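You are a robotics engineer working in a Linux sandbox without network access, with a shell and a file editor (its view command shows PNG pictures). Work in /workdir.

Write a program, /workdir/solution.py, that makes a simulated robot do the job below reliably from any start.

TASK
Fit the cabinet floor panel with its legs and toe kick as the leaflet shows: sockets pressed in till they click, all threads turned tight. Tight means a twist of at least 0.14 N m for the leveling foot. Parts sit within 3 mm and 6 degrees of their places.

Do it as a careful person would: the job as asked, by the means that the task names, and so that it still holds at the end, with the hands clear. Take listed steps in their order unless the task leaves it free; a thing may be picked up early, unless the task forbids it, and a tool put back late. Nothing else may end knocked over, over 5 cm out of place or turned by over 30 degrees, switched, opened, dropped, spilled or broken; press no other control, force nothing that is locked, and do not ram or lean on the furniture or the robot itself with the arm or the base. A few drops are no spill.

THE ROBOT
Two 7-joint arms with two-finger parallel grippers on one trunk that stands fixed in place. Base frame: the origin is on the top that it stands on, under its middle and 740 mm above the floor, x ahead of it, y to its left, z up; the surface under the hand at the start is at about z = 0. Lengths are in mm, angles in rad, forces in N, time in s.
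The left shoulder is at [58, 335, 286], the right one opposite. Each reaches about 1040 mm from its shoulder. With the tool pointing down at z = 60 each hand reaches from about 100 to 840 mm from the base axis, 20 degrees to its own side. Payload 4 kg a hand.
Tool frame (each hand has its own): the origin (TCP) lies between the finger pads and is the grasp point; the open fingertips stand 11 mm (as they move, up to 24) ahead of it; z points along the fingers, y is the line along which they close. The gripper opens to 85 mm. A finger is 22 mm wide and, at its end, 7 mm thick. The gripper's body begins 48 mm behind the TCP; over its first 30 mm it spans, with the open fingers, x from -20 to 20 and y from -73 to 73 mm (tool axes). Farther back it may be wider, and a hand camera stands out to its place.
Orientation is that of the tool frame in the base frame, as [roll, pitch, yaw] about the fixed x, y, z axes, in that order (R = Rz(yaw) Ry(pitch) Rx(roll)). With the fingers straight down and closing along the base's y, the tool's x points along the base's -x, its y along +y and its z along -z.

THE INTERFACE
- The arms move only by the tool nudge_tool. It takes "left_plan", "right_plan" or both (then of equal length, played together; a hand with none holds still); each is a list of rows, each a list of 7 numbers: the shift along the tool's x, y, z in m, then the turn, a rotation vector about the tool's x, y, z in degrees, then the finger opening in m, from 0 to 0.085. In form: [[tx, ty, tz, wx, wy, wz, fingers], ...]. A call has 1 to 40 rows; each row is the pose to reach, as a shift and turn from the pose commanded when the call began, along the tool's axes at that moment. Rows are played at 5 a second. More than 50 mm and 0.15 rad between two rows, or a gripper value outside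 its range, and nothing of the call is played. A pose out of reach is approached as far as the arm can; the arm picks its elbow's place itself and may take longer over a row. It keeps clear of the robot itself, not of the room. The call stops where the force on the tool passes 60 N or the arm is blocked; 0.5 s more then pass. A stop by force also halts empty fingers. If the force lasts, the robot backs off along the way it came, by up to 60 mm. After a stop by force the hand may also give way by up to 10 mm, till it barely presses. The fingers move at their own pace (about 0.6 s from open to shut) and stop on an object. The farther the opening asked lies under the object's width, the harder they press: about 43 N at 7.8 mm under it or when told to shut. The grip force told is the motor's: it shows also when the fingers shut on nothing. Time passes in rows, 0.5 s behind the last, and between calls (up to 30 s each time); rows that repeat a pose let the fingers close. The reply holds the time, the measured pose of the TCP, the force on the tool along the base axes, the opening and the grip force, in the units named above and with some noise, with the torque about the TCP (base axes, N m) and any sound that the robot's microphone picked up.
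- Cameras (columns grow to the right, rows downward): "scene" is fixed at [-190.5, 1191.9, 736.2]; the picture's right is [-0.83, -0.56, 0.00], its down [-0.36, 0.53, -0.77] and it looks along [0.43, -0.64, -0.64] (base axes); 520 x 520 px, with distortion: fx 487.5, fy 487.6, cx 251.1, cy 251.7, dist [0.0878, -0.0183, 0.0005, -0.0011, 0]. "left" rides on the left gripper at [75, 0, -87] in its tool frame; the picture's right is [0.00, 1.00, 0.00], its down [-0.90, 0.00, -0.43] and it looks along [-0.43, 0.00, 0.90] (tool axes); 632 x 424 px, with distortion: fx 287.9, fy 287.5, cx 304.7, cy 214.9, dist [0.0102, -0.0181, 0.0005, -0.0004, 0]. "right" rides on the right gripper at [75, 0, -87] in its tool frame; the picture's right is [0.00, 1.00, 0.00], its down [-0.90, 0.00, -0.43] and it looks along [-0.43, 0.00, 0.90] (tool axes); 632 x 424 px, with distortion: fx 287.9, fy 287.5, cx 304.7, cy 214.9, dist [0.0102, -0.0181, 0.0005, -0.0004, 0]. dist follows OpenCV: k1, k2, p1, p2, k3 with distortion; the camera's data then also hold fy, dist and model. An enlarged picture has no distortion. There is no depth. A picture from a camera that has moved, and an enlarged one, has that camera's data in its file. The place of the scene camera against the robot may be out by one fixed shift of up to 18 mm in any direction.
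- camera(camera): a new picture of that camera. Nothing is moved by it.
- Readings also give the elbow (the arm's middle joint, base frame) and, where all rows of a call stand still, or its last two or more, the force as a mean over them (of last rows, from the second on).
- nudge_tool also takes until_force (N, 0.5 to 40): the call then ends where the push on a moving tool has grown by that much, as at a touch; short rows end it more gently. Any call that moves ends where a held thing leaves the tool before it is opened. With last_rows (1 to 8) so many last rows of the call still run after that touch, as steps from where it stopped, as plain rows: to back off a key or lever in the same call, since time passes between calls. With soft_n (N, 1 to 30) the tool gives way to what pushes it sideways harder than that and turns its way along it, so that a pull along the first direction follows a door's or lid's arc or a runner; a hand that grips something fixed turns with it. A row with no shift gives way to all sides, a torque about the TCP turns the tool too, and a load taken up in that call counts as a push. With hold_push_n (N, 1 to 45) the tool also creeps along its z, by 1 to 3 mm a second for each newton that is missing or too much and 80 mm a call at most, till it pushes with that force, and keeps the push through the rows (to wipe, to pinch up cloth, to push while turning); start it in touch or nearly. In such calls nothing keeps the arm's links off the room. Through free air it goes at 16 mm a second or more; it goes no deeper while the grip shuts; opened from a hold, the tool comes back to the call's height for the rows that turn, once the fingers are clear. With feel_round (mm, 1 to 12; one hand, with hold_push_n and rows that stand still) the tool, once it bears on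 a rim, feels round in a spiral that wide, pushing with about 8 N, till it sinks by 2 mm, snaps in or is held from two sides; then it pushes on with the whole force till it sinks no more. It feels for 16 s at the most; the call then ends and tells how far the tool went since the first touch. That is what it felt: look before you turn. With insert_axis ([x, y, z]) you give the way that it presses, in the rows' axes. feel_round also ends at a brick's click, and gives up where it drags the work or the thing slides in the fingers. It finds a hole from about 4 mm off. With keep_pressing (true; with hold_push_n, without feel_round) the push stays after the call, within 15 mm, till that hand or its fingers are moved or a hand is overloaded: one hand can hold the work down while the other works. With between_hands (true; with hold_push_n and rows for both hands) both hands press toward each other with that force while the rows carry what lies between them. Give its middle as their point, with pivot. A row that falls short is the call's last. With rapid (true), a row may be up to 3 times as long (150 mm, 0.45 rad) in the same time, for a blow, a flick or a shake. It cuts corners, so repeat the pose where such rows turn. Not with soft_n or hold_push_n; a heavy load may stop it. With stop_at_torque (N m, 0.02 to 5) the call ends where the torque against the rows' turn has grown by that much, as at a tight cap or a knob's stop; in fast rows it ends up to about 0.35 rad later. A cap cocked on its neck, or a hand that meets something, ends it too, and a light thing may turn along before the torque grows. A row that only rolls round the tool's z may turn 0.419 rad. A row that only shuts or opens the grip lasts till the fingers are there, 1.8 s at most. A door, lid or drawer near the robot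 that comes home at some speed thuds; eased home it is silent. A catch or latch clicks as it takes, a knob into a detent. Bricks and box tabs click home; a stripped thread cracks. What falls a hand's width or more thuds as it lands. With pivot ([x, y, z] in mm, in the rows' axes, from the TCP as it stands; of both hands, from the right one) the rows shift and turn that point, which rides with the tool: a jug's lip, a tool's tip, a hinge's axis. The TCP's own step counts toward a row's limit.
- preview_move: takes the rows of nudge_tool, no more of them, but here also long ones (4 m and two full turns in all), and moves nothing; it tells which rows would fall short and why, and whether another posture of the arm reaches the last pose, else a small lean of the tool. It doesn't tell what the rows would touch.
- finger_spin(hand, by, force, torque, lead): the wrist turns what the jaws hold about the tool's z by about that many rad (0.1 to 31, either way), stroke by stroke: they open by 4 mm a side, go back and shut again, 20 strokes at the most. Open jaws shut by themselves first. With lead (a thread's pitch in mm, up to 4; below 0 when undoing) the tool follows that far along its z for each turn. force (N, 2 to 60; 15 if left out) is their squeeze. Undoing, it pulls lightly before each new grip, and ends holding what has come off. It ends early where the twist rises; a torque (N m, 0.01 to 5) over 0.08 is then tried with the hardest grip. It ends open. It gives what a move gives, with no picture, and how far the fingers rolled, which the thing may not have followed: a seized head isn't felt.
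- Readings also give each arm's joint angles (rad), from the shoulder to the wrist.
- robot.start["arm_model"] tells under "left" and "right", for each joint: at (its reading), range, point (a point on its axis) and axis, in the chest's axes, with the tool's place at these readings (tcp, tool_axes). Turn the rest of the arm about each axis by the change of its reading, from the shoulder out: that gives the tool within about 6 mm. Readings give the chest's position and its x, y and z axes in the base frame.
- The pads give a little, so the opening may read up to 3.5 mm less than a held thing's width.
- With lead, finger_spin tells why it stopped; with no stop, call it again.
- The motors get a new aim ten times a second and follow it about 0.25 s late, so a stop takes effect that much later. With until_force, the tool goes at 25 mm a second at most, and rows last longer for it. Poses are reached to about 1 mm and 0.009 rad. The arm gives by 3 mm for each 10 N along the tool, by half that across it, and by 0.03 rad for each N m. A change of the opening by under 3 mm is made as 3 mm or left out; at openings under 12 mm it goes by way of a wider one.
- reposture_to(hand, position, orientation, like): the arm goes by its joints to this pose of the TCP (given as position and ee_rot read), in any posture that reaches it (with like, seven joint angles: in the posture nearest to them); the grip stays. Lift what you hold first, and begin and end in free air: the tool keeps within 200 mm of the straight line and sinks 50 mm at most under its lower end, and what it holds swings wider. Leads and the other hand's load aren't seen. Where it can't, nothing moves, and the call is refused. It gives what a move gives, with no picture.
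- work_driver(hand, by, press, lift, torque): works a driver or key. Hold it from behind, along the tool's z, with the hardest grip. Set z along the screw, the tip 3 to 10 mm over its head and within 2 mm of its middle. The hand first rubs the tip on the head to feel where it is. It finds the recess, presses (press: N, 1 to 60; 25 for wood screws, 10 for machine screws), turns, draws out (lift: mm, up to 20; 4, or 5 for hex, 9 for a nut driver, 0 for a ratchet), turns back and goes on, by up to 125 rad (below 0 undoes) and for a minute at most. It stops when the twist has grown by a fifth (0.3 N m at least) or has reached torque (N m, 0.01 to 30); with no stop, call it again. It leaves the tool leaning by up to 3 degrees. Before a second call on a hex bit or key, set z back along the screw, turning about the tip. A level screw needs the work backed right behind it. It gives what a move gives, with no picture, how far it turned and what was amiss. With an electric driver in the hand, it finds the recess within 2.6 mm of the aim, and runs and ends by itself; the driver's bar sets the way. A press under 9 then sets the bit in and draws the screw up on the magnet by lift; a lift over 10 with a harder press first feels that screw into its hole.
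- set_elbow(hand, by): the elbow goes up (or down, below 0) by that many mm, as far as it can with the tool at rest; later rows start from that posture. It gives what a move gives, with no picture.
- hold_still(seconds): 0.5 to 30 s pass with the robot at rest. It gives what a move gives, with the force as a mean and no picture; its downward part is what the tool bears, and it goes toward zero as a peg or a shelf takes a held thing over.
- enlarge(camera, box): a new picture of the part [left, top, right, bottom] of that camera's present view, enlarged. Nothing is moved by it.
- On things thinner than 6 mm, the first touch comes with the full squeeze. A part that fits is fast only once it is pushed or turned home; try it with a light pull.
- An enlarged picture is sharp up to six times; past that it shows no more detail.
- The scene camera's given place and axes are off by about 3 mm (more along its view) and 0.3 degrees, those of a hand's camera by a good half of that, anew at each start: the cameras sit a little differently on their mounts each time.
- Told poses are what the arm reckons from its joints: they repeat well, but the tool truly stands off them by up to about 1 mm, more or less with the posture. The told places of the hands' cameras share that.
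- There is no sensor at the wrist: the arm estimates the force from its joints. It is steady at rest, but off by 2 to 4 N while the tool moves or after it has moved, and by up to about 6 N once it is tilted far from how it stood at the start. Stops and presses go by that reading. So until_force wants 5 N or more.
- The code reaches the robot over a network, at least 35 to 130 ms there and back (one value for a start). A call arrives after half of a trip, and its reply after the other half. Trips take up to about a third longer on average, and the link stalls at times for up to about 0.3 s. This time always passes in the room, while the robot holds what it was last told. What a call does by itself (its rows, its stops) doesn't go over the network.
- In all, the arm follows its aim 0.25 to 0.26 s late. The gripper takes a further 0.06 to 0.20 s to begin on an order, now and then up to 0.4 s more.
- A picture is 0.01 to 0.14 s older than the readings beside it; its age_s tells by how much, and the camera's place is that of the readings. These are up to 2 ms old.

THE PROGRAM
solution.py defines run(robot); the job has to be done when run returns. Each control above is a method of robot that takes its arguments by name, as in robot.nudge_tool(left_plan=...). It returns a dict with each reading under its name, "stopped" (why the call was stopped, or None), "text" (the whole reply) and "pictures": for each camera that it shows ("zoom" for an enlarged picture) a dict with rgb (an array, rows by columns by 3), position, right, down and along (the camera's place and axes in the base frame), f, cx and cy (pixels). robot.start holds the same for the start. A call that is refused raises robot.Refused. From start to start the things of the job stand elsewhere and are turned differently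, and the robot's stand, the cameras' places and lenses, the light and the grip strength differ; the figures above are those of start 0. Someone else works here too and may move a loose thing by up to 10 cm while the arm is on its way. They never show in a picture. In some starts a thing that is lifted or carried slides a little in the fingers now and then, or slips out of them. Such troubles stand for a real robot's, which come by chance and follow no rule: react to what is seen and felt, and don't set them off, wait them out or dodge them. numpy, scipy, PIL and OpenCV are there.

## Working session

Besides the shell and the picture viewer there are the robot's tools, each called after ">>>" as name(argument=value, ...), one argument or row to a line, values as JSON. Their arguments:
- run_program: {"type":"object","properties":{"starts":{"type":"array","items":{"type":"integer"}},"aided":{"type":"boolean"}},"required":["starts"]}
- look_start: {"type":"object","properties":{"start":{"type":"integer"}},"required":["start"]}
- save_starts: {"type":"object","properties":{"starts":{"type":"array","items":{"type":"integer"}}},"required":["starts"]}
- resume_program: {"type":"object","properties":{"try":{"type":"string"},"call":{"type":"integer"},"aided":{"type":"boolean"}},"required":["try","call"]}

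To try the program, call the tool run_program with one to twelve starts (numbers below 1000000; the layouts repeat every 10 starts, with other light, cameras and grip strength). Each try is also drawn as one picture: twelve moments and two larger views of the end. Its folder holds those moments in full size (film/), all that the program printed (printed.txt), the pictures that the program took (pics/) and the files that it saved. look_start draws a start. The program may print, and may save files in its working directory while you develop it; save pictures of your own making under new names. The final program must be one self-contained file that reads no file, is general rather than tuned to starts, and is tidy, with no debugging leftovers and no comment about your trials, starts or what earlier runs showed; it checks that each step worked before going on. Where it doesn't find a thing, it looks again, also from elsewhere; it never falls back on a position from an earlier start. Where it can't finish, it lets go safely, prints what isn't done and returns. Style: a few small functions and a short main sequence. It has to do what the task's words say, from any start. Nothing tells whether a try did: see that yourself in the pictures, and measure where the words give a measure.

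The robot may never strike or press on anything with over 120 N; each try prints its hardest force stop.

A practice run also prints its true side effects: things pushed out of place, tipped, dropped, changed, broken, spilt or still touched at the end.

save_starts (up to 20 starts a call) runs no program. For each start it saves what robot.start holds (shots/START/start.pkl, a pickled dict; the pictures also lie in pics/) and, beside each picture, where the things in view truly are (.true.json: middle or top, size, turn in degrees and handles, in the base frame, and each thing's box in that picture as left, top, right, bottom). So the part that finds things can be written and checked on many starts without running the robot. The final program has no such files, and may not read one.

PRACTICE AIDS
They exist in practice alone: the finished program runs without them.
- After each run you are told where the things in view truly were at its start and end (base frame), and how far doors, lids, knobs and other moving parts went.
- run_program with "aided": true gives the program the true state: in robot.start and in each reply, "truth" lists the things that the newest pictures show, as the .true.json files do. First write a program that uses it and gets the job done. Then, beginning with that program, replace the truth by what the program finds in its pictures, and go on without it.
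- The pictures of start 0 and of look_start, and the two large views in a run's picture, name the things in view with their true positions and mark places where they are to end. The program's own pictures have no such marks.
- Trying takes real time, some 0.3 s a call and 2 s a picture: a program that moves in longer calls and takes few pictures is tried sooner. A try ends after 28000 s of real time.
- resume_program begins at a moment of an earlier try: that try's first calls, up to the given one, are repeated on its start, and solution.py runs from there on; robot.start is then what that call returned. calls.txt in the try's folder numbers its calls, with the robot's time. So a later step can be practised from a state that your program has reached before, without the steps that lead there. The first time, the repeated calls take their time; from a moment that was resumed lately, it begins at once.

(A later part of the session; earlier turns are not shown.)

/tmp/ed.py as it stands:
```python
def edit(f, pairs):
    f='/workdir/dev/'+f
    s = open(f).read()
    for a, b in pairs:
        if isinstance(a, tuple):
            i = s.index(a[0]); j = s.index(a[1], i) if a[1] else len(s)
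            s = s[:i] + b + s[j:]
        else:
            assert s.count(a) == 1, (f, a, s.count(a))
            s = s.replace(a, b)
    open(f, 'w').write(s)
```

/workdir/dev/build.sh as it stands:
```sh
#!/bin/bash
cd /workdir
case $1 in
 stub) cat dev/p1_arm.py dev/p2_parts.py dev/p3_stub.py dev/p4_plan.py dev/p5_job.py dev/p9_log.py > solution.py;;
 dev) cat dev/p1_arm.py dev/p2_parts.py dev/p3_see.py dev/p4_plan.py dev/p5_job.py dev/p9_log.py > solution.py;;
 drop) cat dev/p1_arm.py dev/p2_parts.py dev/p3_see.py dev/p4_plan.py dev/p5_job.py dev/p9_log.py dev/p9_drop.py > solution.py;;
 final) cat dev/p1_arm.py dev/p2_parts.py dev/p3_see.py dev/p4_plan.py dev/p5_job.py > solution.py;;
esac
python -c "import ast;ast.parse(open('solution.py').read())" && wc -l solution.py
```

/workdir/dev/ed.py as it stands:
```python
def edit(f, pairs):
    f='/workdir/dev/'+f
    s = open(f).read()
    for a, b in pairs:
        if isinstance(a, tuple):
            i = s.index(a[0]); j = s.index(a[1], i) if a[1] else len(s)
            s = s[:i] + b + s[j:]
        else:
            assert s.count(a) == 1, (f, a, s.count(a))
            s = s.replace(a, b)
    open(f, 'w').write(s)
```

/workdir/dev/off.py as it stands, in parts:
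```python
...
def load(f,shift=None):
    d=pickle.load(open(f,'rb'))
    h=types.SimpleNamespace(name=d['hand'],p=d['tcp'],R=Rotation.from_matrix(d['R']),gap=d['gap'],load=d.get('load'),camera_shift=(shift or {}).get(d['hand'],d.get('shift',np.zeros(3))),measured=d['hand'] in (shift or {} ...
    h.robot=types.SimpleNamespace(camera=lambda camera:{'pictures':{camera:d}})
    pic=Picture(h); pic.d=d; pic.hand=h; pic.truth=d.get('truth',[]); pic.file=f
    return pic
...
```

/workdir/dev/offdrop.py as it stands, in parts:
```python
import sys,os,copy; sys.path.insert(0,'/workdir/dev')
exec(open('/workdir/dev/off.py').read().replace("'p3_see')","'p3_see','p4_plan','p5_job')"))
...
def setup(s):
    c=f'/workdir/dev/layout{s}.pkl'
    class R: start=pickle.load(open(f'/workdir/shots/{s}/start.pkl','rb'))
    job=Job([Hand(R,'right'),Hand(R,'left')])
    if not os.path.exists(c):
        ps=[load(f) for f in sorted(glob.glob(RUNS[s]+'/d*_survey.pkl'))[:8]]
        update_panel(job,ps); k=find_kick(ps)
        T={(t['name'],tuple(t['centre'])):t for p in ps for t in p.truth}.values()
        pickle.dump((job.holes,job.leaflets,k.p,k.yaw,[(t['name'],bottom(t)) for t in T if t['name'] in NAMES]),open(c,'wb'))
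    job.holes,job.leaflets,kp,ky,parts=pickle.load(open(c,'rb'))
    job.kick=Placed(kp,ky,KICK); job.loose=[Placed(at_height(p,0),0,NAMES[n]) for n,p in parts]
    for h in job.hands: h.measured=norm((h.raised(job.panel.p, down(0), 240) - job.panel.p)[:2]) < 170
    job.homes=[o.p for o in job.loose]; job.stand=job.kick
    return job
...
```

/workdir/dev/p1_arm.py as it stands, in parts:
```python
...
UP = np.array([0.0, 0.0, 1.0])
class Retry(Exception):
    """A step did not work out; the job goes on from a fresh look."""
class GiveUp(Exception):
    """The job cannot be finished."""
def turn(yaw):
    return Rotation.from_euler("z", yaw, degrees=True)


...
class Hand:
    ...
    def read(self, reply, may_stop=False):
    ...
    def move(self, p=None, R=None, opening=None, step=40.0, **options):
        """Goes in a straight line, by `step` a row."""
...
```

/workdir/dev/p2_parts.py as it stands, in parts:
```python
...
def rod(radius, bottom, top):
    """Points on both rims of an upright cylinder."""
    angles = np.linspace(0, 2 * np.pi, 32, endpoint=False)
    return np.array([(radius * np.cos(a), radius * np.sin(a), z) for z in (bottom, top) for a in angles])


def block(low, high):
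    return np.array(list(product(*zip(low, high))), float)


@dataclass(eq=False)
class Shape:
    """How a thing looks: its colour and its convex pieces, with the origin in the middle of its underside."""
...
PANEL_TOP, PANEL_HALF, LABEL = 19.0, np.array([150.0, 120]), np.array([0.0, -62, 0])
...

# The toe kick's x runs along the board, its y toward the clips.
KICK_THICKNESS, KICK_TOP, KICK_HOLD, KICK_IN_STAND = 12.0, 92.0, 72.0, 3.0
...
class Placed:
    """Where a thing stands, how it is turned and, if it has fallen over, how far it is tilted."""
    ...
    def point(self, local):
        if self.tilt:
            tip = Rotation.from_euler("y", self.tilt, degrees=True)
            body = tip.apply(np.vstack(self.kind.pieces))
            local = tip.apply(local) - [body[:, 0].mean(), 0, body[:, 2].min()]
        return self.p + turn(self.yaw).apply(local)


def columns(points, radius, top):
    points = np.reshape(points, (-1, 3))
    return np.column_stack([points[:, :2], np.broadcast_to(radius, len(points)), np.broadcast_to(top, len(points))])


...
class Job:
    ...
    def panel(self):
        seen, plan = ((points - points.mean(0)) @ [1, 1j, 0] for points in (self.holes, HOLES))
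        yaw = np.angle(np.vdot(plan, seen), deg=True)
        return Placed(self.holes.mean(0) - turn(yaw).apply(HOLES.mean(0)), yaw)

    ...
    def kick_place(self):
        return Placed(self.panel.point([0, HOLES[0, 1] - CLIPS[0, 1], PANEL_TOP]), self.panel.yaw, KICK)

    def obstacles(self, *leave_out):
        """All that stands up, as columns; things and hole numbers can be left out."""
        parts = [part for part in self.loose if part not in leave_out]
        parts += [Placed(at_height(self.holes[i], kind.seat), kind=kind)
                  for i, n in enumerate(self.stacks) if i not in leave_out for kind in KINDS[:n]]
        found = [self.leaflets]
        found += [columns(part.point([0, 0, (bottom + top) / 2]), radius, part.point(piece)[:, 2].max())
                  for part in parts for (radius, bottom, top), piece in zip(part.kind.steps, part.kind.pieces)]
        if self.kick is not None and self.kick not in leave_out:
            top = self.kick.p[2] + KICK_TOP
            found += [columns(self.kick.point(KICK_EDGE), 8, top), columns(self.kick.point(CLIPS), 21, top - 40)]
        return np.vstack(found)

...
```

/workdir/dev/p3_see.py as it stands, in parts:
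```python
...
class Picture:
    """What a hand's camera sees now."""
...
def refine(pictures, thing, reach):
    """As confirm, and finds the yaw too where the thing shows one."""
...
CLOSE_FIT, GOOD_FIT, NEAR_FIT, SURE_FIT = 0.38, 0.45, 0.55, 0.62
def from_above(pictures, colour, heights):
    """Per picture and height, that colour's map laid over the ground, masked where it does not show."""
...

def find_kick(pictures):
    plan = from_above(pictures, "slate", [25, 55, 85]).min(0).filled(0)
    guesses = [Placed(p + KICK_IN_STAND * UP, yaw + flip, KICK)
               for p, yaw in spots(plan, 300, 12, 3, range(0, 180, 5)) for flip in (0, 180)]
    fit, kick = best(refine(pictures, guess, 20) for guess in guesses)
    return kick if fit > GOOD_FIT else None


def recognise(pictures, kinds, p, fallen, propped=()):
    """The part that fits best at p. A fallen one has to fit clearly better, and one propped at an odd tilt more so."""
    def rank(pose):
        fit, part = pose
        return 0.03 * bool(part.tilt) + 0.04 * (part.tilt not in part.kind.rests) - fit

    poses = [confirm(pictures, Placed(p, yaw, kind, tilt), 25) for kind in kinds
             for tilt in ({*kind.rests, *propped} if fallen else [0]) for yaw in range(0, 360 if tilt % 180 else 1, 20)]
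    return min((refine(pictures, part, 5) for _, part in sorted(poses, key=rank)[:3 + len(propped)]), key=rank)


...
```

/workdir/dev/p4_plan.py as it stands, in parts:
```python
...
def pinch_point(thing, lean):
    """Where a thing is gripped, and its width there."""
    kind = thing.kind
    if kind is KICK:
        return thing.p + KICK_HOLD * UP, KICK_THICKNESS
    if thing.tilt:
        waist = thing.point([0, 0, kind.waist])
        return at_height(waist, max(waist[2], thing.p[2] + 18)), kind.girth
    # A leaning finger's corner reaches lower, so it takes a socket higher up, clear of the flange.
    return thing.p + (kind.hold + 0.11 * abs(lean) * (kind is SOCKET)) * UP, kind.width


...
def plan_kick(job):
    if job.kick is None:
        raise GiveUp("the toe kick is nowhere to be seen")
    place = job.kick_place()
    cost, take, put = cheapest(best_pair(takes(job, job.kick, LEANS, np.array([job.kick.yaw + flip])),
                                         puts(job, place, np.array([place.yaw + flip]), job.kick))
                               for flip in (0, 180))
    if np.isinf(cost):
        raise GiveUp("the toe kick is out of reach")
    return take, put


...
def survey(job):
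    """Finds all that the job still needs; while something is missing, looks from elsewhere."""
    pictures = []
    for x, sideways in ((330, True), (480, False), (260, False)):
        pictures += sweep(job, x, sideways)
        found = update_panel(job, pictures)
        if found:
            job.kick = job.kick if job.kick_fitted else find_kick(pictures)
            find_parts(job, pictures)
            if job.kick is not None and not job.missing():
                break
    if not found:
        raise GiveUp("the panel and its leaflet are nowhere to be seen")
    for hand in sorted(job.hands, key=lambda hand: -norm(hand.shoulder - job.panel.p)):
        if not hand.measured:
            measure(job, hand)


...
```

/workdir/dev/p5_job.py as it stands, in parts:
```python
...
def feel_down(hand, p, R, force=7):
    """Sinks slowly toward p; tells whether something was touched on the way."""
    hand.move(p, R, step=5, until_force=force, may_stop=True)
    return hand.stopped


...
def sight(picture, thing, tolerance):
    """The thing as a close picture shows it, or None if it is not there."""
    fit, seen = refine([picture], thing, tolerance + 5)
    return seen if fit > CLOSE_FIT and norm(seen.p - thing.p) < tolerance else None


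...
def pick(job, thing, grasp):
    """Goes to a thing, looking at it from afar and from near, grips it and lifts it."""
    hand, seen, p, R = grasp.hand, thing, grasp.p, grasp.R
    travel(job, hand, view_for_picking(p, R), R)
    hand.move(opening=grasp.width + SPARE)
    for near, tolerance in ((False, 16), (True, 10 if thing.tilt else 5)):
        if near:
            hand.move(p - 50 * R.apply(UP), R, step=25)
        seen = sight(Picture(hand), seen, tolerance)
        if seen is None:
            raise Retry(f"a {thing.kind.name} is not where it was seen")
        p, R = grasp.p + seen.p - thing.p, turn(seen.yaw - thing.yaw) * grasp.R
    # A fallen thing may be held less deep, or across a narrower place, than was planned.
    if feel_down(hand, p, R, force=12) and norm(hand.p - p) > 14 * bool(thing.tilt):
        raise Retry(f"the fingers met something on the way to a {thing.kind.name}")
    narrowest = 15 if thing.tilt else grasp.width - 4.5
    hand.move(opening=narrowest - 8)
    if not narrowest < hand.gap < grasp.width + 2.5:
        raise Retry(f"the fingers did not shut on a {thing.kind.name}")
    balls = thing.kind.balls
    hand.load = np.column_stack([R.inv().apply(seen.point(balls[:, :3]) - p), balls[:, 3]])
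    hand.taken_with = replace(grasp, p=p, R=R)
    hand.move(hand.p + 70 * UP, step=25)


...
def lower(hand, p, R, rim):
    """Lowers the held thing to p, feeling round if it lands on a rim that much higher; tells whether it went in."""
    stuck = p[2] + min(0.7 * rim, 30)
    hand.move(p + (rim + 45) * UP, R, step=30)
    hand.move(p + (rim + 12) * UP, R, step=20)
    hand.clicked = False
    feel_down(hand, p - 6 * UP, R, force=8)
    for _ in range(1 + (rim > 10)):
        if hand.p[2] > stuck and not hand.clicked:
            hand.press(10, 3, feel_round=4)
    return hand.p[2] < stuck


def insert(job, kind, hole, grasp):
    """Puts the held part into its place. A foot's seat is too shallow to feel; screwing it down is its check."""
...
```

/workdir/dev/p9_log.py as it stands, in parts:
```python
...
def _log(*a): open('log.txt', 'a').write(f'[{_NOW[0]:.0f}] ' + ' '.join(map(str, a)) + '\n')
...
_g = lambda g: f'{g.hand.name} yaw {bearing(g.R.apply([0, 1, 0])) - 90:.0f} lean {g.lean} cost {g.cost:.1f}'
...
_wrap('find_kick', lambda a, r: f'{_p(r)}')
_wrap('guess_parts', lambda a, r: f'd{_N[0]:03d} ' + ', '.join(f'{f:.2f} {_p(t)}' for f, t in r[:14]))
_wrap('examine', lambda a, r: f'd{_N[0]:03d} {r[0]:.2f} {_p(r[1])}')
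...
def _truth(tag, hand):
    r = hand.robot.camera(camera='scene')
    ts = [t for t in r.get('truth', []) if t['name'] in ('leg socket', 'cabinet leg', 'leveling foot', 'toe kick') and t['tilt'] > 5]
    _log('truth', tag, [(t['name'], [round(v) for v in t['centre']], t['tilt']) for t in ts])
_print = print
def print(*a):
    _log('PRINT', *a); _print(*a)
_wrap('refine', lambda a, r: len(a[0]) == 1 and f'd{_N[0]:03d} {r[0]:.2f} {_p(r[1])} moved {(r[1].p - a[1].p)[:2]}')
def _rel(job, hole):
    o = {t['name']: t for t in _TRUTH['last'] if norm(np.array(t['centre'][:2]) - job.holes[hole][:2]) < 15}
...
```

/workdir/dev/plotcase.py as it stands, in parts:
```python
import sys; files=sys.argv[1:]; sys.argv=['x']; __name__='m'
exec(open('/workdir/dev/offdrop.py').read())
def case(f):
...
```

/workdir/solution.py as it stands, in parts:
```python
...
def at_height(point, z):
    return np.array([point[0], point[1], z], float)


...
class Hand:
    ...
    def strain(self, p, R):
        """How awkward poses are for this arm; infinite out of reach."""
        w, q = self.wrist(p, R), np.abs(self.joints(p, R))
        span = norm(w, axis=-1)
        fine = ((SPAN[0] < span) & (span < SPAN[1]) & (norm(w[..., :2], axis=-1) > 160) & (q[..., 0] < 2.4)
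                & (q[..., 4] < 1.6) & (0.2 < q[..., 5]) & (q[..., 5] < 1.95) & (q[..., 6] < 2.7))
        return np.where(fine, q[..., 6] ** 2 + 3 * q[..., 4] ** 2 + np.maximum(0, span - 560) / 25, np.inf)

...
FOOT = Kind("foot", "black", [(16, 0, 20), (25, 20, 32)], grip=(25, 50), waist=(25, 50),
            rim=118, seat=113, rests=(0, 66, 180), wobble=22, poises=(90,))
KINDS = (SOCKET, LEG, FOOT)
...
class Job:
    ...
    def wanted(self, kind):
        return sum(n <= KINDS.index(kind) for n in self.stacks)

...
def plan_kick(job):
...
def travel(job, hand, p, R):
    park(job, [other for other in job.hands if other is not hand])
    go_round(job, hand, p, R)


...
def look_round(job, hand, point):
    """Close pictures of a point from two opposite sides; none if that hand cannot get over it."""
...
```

View /workdir/m.png

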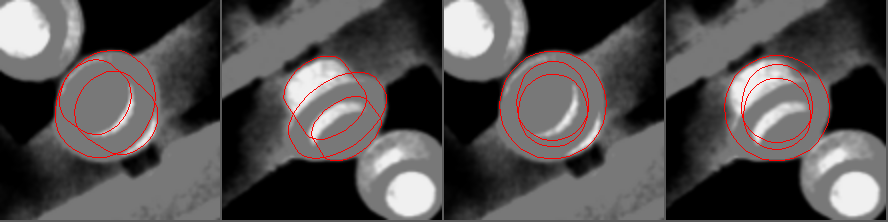

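```bash
cd /workdir; cat > /tmp/e4.py <<'E'
import sys; sys.path.insert(0,'/workdir/dev')
from ed import edit
edit('p2_parts.py',[
(("# The toe kick's x runs","@dataclass(eq=False)\nclass Placed"),'''# The toe kick's y runs along the board, its x toward the clips.
KICK_THICKNESS, KICK_TOP, KICK_HOLD, KICK_IN_STAND = 12.0, 92.0, 72.0, 3.0
KICK_RIM = 62.0  # how far over its place the clips meet the legs' tops
KICK_TIPPED = 36  # the tilt at which it leans on its clips
KICK_EDGE = np.linspace([0, -145, 0], [0, 145, 0], 15)
STAND_POSTS = block((-15, -75, 0), (15, 75, 0))
CLIPS = np.array([[38.0, -105, 0], [38, 105, 0]])
CLIP_ARCS = [rod(2.3, 34, 48) + clip + turn(a).apply([-18.7, 0, 0]) for clip in CLIPS for a in range(-135, 136, 15)]
KICK = Shape("toe kick", "slate", [block((-6, -150, 0), (6, 150, KICK_TOP))]
             + [np.vstack(pair) for pair in zip(CLIP_ARCS, CLIP_ARCS[1:]) if norm(pair[0][0] - pair[1][0]) < 10],
             np.insert(np.vstack([KICK_EDGE + 8 * UP, CLIPS + 50 * UP]), 3, 10, axis=1))


'''),
("[body[:, 0].mean(), 0, body[:, 2].min()]","[(body[:, 0].min() + body[:, 0].max()) / 2, 0, body[:, 2].min()]"),
("CLIPS[0, 1], PANEL_TOP]), self.panel.yaw, KICK)","CLIPS[0, 0], PANEL_TOP]), self.panel.yaw + 90, KICK)"),
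('''            top = self.kick.p[2] + KICK_TOP
            found += [columns(self.kick.point(KICK_EDGE), 8, top), columns(self.kick.point(CLIPS), 21, top - 40)]
''','''            for local, radius in ((KICK_EDGE + KICK_TOP * UP, 8), (KICK_EDGE + 45 * UP, 8), (CLIPS + 50 * UP, 21)):
                found.append(columns(self.kick.point(local), radius, self.kick.point(local)[:, 2]))
'''),
])
edit('p3_see.py',[
("0.04 * (part.tilt not","0.02 * (part.tilt not"),
(('def find_kick(','def recognise'),'''def find_kick(pictures, fallen):
    guesses = []
    for tilt, bottom, heights, width in [(0, KICK_IN_STAND, [25, 55, 85], 12)] + [(KICK_TIPPED, 0, [38], 55)] * fallen:
        plan = from_above(pictures, "slate", heights).min(0).filled(0)
        guesses += [Placed(p + bottom * UP, yaw + side, KICK, tilt)
                    for p, yaw in spots(plan, 300, width, 3, range(0, 180, 5)) for side in (-90, 90)]
    fit, kick = best(refine(pictures, guess, 20) for guess in guesses)
    return kick if fit > GOOD_FIT else None


'''),
])
edit('p4_plan.py',[
("        return thing.p + KICK_HOLD * UP, KICK_THICKNESS\n","        return thing.point(KICK_HOLD * UP), KICK_THICKNESS + 0.7 * thing.tilt\n"),
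("for flip in (0, 180))\n    if np.isinf(cost):\n        raise GiveUp(\"the toe kick is out","for flip in (-90, 90))\n    if np.isinf(cost):\n        raise GiveUp(\"the toe kick is out"),
("find_kick(pictures)","find_kick(pictures, job.begun)"),
])
edit('p5_job.py',[
(("    for near, tolerance in ((False","    balls = thing.kind.balls"),'''    # A fallen thing may be half hidden from here, and be held less deep or across a narrower place than planned.
    fallen = bool(thing.tilt)
    for near in (False, True):
        if near:
            hand.move(p - 50 * R.apply(UP), R, step=25)
        found = sight(Picture(hand), seen, 16 if thing.kind is KICK or not (near or fallen) else 5)
        if not (found or fallen):
            raise Retry(f"a {thing.kind.name} is not where it was seen")
        seen = found or seen
        p, R = grasp.p + seen.p - thing.p, turn(seen.yaw - thing.yaw) * grasp.R
    if feel_down(hand, p, R, force=12) and norm(hand.p - p) > 14 * fallen:
        raise Retry(f"the fingers met something on the way to a {thing.kind.name}")
    narrowest = 8 if fallen else grasp.width - 4.5
    hand.move(opening=narrowest - 8)
    if not narrowest < hand.gap < grasp.width + 2.5:
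        raise Retry(f"the fingers did not shut on a {thing.kind.name}")
'''),
("feel_down(hand, p - 6 * UP, R, force=8)","feel_down(hand, p - 15 * UP, R, force=8)"),
])
edit('p5_job.py',[("16 if thing.kind is KICK or not (near or fallen) else 5","5 if near or fallen else 16")])
s=open('/workdir/dev/offdrop.py').read()
s=s.replace("job.kick=Placed(kp,ky,KICK)","job.kick=Placed(kp,ky+90,KICK)")
open('/workdir/dev/offdrop.py','w').write(s)
E
python /tmp/e4.py; cat > /tmp/v5.py <<'E'
exec(open('/workdir/dev/off.py').read())
_best=best
for s,k in ((48,0),(48,1),(48,2),(31,-1),(31,-2),(31,-3),(30,0),(32,0),(33,1),(34,1),(45,0),(36,2),(37,0),(39,0)):
    fs=sorted(glob.glob(f'/workdir/runs/026_start{s}/d*_sweep.pkl')); fs=[fs[i:i+8] for i in range(0,len(fs),8)][k]
    ps=[load(f) for f in fs]
    t=[t for p in ps for t in p.truth if t['name']=='toe kick'][0]
    def best(r):
        global R
        R=list(r); return _best(R)
    t0=time.time(); q=find_kick(ps,True)
    c=q and q.point([24,0,46])
    print(s,k,t['centre'],t['yaw'],t['tilt'],'->',c,q and (q.yaw-90,q.tilt),{tt:round(float(max([f for f,x in R if x.tilt==tt],default=0)),2) for tt in (0,KICK_TIPPED)},f'{time.time()-t0:.0f}s',flush=True)
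E
python /tmp/v5.py
```

```text
48 0 [335.0, 584.0, 46.0] 180.0 0 -> [333.65 587.27  49.  ] (-180, 0) {0: 0.72, 36: 0.28} 2s
48 1 [334.0, 575.0, 27.0] 180.0 35 -> [339.17 577.53  27.06] (-179.5, 36) {0: 0.5, 36: 0.85} 3s
48 2 [334.0, 575.0, 27.0] 180.0 35 -> [339.74 577.23  27.06] (-181, 36) {0: 0.51, 36: 0.91} 3s
31 -1 [349.0, 379.0, 22.0] 4.0 138 -> [349.63 377.75  27.06] (-176, 36) {0: 0.48, 36: 0.76} 5s
31 -2 [349.0, 379.0, 22.0] 4.0 138 -> [348.35 378.24  27.06] (-176, 36) {0: 0.37, 36: 0.78} 3s
31 -3 [349.0, 379.0, 22.0] 4.0 138 -> [346.62 379.62  27.06] (-175.5, 36) {0: 0.4, 36: 0.78} 2s
30 0 [300.0, 749.0, 52.0] 0.0 0 -> [298.82 752.64  49.  ] (-0.5, 0) {0: 0.75, 36: 0.41} 3s
32 0 [350.0, 199.0, 52.0] 0.0 0 -> [347.42 201.7   49.  ] (0.5, 0) {0: 0.76, 36: 0.4} 3s
33 1 [350.0, 199.0, 52.0] 0.0 0 -> [350.02 199.46  49.  ] (0, 0) {0: 0.77, 36: 0.38} 3s
34 1 [350.0, 199.0, 52.0] 0.0 0 -> [349.27 199.67  49.  ] (0, 0) {0: 0.77, 36: 0.35} 3s
45 0 [350.0, 199.0, 52.0] 0.0 0 -> [352.67 198.36  49.  ] (0, 0) {0: 0.8, 36: 0.4} 3s
36 2 [350.0, 399.0, 52.0] 0.0 0 -> [349.43 398.09  49.  ] (0, 0) {0: 0.67, 36: 0.31} 2s
37 0 [350.0, 399.0, 52.0] 0.0 0 -> [349.35 398.92  49.  ] (-0.5, 0) {0: 0.78, 36: 0.45} 2s
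39 0 [350.0, 199.0, 52.0] 0.0 0 -> [349.79 199.37  49.  ] (0, 0) {0: 0.78, 36: 0.43} 3s
```

```bash
cd /workdir; cat > dev/p9_drop.py <<'E'


# ---- own test drops for development
ATTEMPTS = 24
_insert, _pick, _DROP = insert, pick, {}
def _test_drop(job, hand, key, goal, goal_R):
    if not _DROP:
        rng = np.random.default_rng(int(hand.robot.start['pictures']['scene']['rgb'].sum()) + _SEED)
        _DROP.update(rng=rng, at={(k.name, int(rng.integers(4))) for k in KINDS} | {('toe kick', int(rng.integers(2)))})
    if key not in _DROP['at']:
        return
    _DROP['at'].remove(key)
    rng = _DROP['rng']
    f = rng.uniform(0.05, 0.95)
    way = at_height(goal - hand.p, 0)
    p = at_height(hand.p + f * way, 230 if key[0] == 'toe kick' else 190)
    R = hand.R * Rotation.from_rotvec(f * (hand.R.inv() * goal_R).as_rotvec()) if key[0] == 'toe kick' else hand.R if f < 0.5 else goal_R
    R = Rotation.from_rotvec(rng.normal(0, 2 if key[0] == 'toe kick' else 6, 3) * [1, 1, 0], degrees=True) * R
    if np.isfinite(hand.strain(p, R)):
        travel(job, hand, p, R)
        hand.load = None
        hand.move(hand.p + way / norm(way) * rng.uniform(20, 60), opening=hand.gap + 12, step=rng.uniform(8, 25), may_stop=True)
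        hand.robot.hold_still(seconds=3)
        _log('DROP', key[0], hand.p)
        _truth('after drop', hand)
        raise Retry(f'test drop of a {key[0]}')
def insert(job, kind, hole, grasp):
    _test_drop(job, grasp.hand, (kind.name, 4 - job.wanted(kind)), grasp.p, grasp.R)
    _insert(job, kind, hole, grasp)
def pick(job, thing, grasp):
    put = plan_kick(job)[1] if thing.kind is KICK else None
    _pick(job, thing, grasp)
    if put:
        _test_drop(job, grasp.hand, ('toe kick', 0), put.p, put.R)
_SEED = 0
E
python - <<'E'
import sys; sys.path.insert(0,'/workdir/dev')
from ed import edit
edit('p9_log.py',[("    _log('PRINT', *a); _print(*a)\n","    _log('PRINT', *a)\n    if not a[0].startswith('Looking'): _print(*a)\n"),
("for f, t in r[:14]))","for f, t in r[:6]))")])
E
cat > dev/story.sh <<'E'
#!/bin/bash
# story.sh run : short story of each try
for d in /workdir/runs/$1_*; do echo -n "$(basename $d): "; grep -hE "PRINT|truth" $d/log.txt | sed -E "s/PRINT (Looking again: )?//; s/truth after drop //; s/ was set down to be gripped anew/ regrip/; s/test drop of a/TD/; s/'(cabinet|leg|leveling|toe) /'/g; s/ is not where it was seen/ moved?/; s/a part slipped out of the fingers/SLIP/; s/\] a /] /; s/[']//g" | tr '\n' ' ' | cut -c1-${2:-700}; echo; done
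E
chmod +x dev/story.sh; dev/build.sh drop; python -c "exec(open('solution.py').read())"; export OMP_NUM_THREADS=1; timeout 200 python dev/offdrop.py 8,1 1 | cut -c1-170 | tail -14; python - <<'E'
import sys; sys.argv=['x']; __name__='m'
exec(open('/workdir/dev/offdrop.py').read())
for s in range(10):
    job=setup(s); job.stacks=[2]*4; job.loose=[o for o in job.loose if o.kind is FOOT]
    a,b=plan_kick(job); 
    look=[]
    def look_from(job,hand,p,R): return (hand.name[0],(p-job.panel.p).round())
    print(s,_g(a),_g(b),[look_round(job,[h],job.panel.p)[:1] for h in job.hands],[h.measured for h in job.hands])
E
```

```text
1225 solution.py
8 leg2 [613.   6.] z0 y68 t90 gap67: [l 68/0 c7 > l -210/0 c29 t90] [l -210/50 c33 > l -195/-40 c18 t0] 12s
8 leg3 [562.  58.] z0 y230 t90 gap35: [l -130/70 c61 > l -165/-20 c9 t0] 6s
8 foot0 [158.  75.] z0 y295 t180 gap88: [r -180/-40 c21 > r -15/70 c65 t70] [r -15/-30 c14 > r -90/30 c20 t6] 14s
8 foot1 [345. 326.] z19 y247 t180 gap14: [l -75/-40 c35 > l -210/70 c70 t70] [l -30/40 c27 > l -195/-20 c9 t6] 16s
8 foot2 [404. 167.] z0 y261 t66 gap29: [l -99/30 c20 > l -195/-30 c20 t6] 11s
8 foot3 [131. 229.] z0 y24 t180 gap27: [l 90/-40 c46 > l -210/70 c70 t70] [l -30/40 c27 > l -180/-20 c11 t6] 20s
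1 socket0 [424.  90.] z19 y271 t109 gap46: [r -269/-40 c24 > r -180/60 c42 t9] 10s
1 socket1 [400. 331.] z0 y101 t0 gap9: 1s
1 socket2 [533. 398.] z0 y280 t109 gap66: [l -260/0 c2 > l -210/0 c45 t109] [r -30/50 c29 > r -15/-40 c20 t19] 17s
1 socket3 [174. 247.] z0 y302 t0 gap6: 0s
1 leg0 [ 394. -185.] z0 y301 t90 gap23: [r -239/-40 c57 > r -45/50 c30 t0] 8s
1 leg1 [ 588. -230.] z0 y212 t90 gap26: [r 32/-20 c31 > r -195/60 c36 t10] 9s
1 leg2 [ 264. -267.] z0 y319 t90 gap49: [r -221/-40 c19 > r -195/50 c31 t0] 8s
1 leg3 [172.  22.] z0 y114 t90 gap16: [r -66/-20 c20 > r -195/60 c36 t10] 9s
0 l -0/0 c12 l -88/0 c0 [[], [('l', array([  0.,   0., 240.]))]] [np.False_, np.True_]
1 l -180/0 c0 l 88/0 c1 [[('r', array([  0.,   0., 240.]))], [('l', array([  0.,   0., 240.]))]] [np.True_, np.True_]
2 l -180/0 c3 l 89/0 c0 [[('r', array([  0.,   0., 240.]))], [('l', array([  0.,   0., 240.]))]] [np.True_, np.True_]
3 l -180/0 c0 l -268/0 c0 [[('r', array([  0.,   0., 240.]))], [('l', array([  0.,   0., 240.]))]] [np.True_, np.True_]
4 l -180/0 c0 l -263/0 c0 [[('r', array([  0.,   0., 240.]))], [('l', array([  0.,   0., 240.]))]] [np.True_, np.True_]
5 l -180/0 c0 l -270/0 c0 [[('r', array([  0.,   0., 240.]))], [('l', array([  0.,   0., 240.]))]] [np.True_, np.True_]
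6 l -180/-8 c5 l 89/-8 c4 [[('r', array([  0.,   0., 240.]))], [('l', array([  0.,   0., 240.]))]] [np.True_, np.True_]
7 l -180/0 c0 l -269/0 c1 [[('r', array([  0.,   0., 240.]))], [('l', array([  0.,   0., 240.]))]] [np.True_, np.True_]
8 l -180/-24 c11 l -93/-24 c17 [[('r', array([-60., -60., 240.]))], [('l', array([  0.,   0., 240.]))]] [np.True_, np.True_]
9 l -180/0 c0 l 87/0 c0 [[('r', array([  0.,   0., 240.]))], [('l', array([  0.,   0., 240.]))]] [np.True_, np.True_]
```

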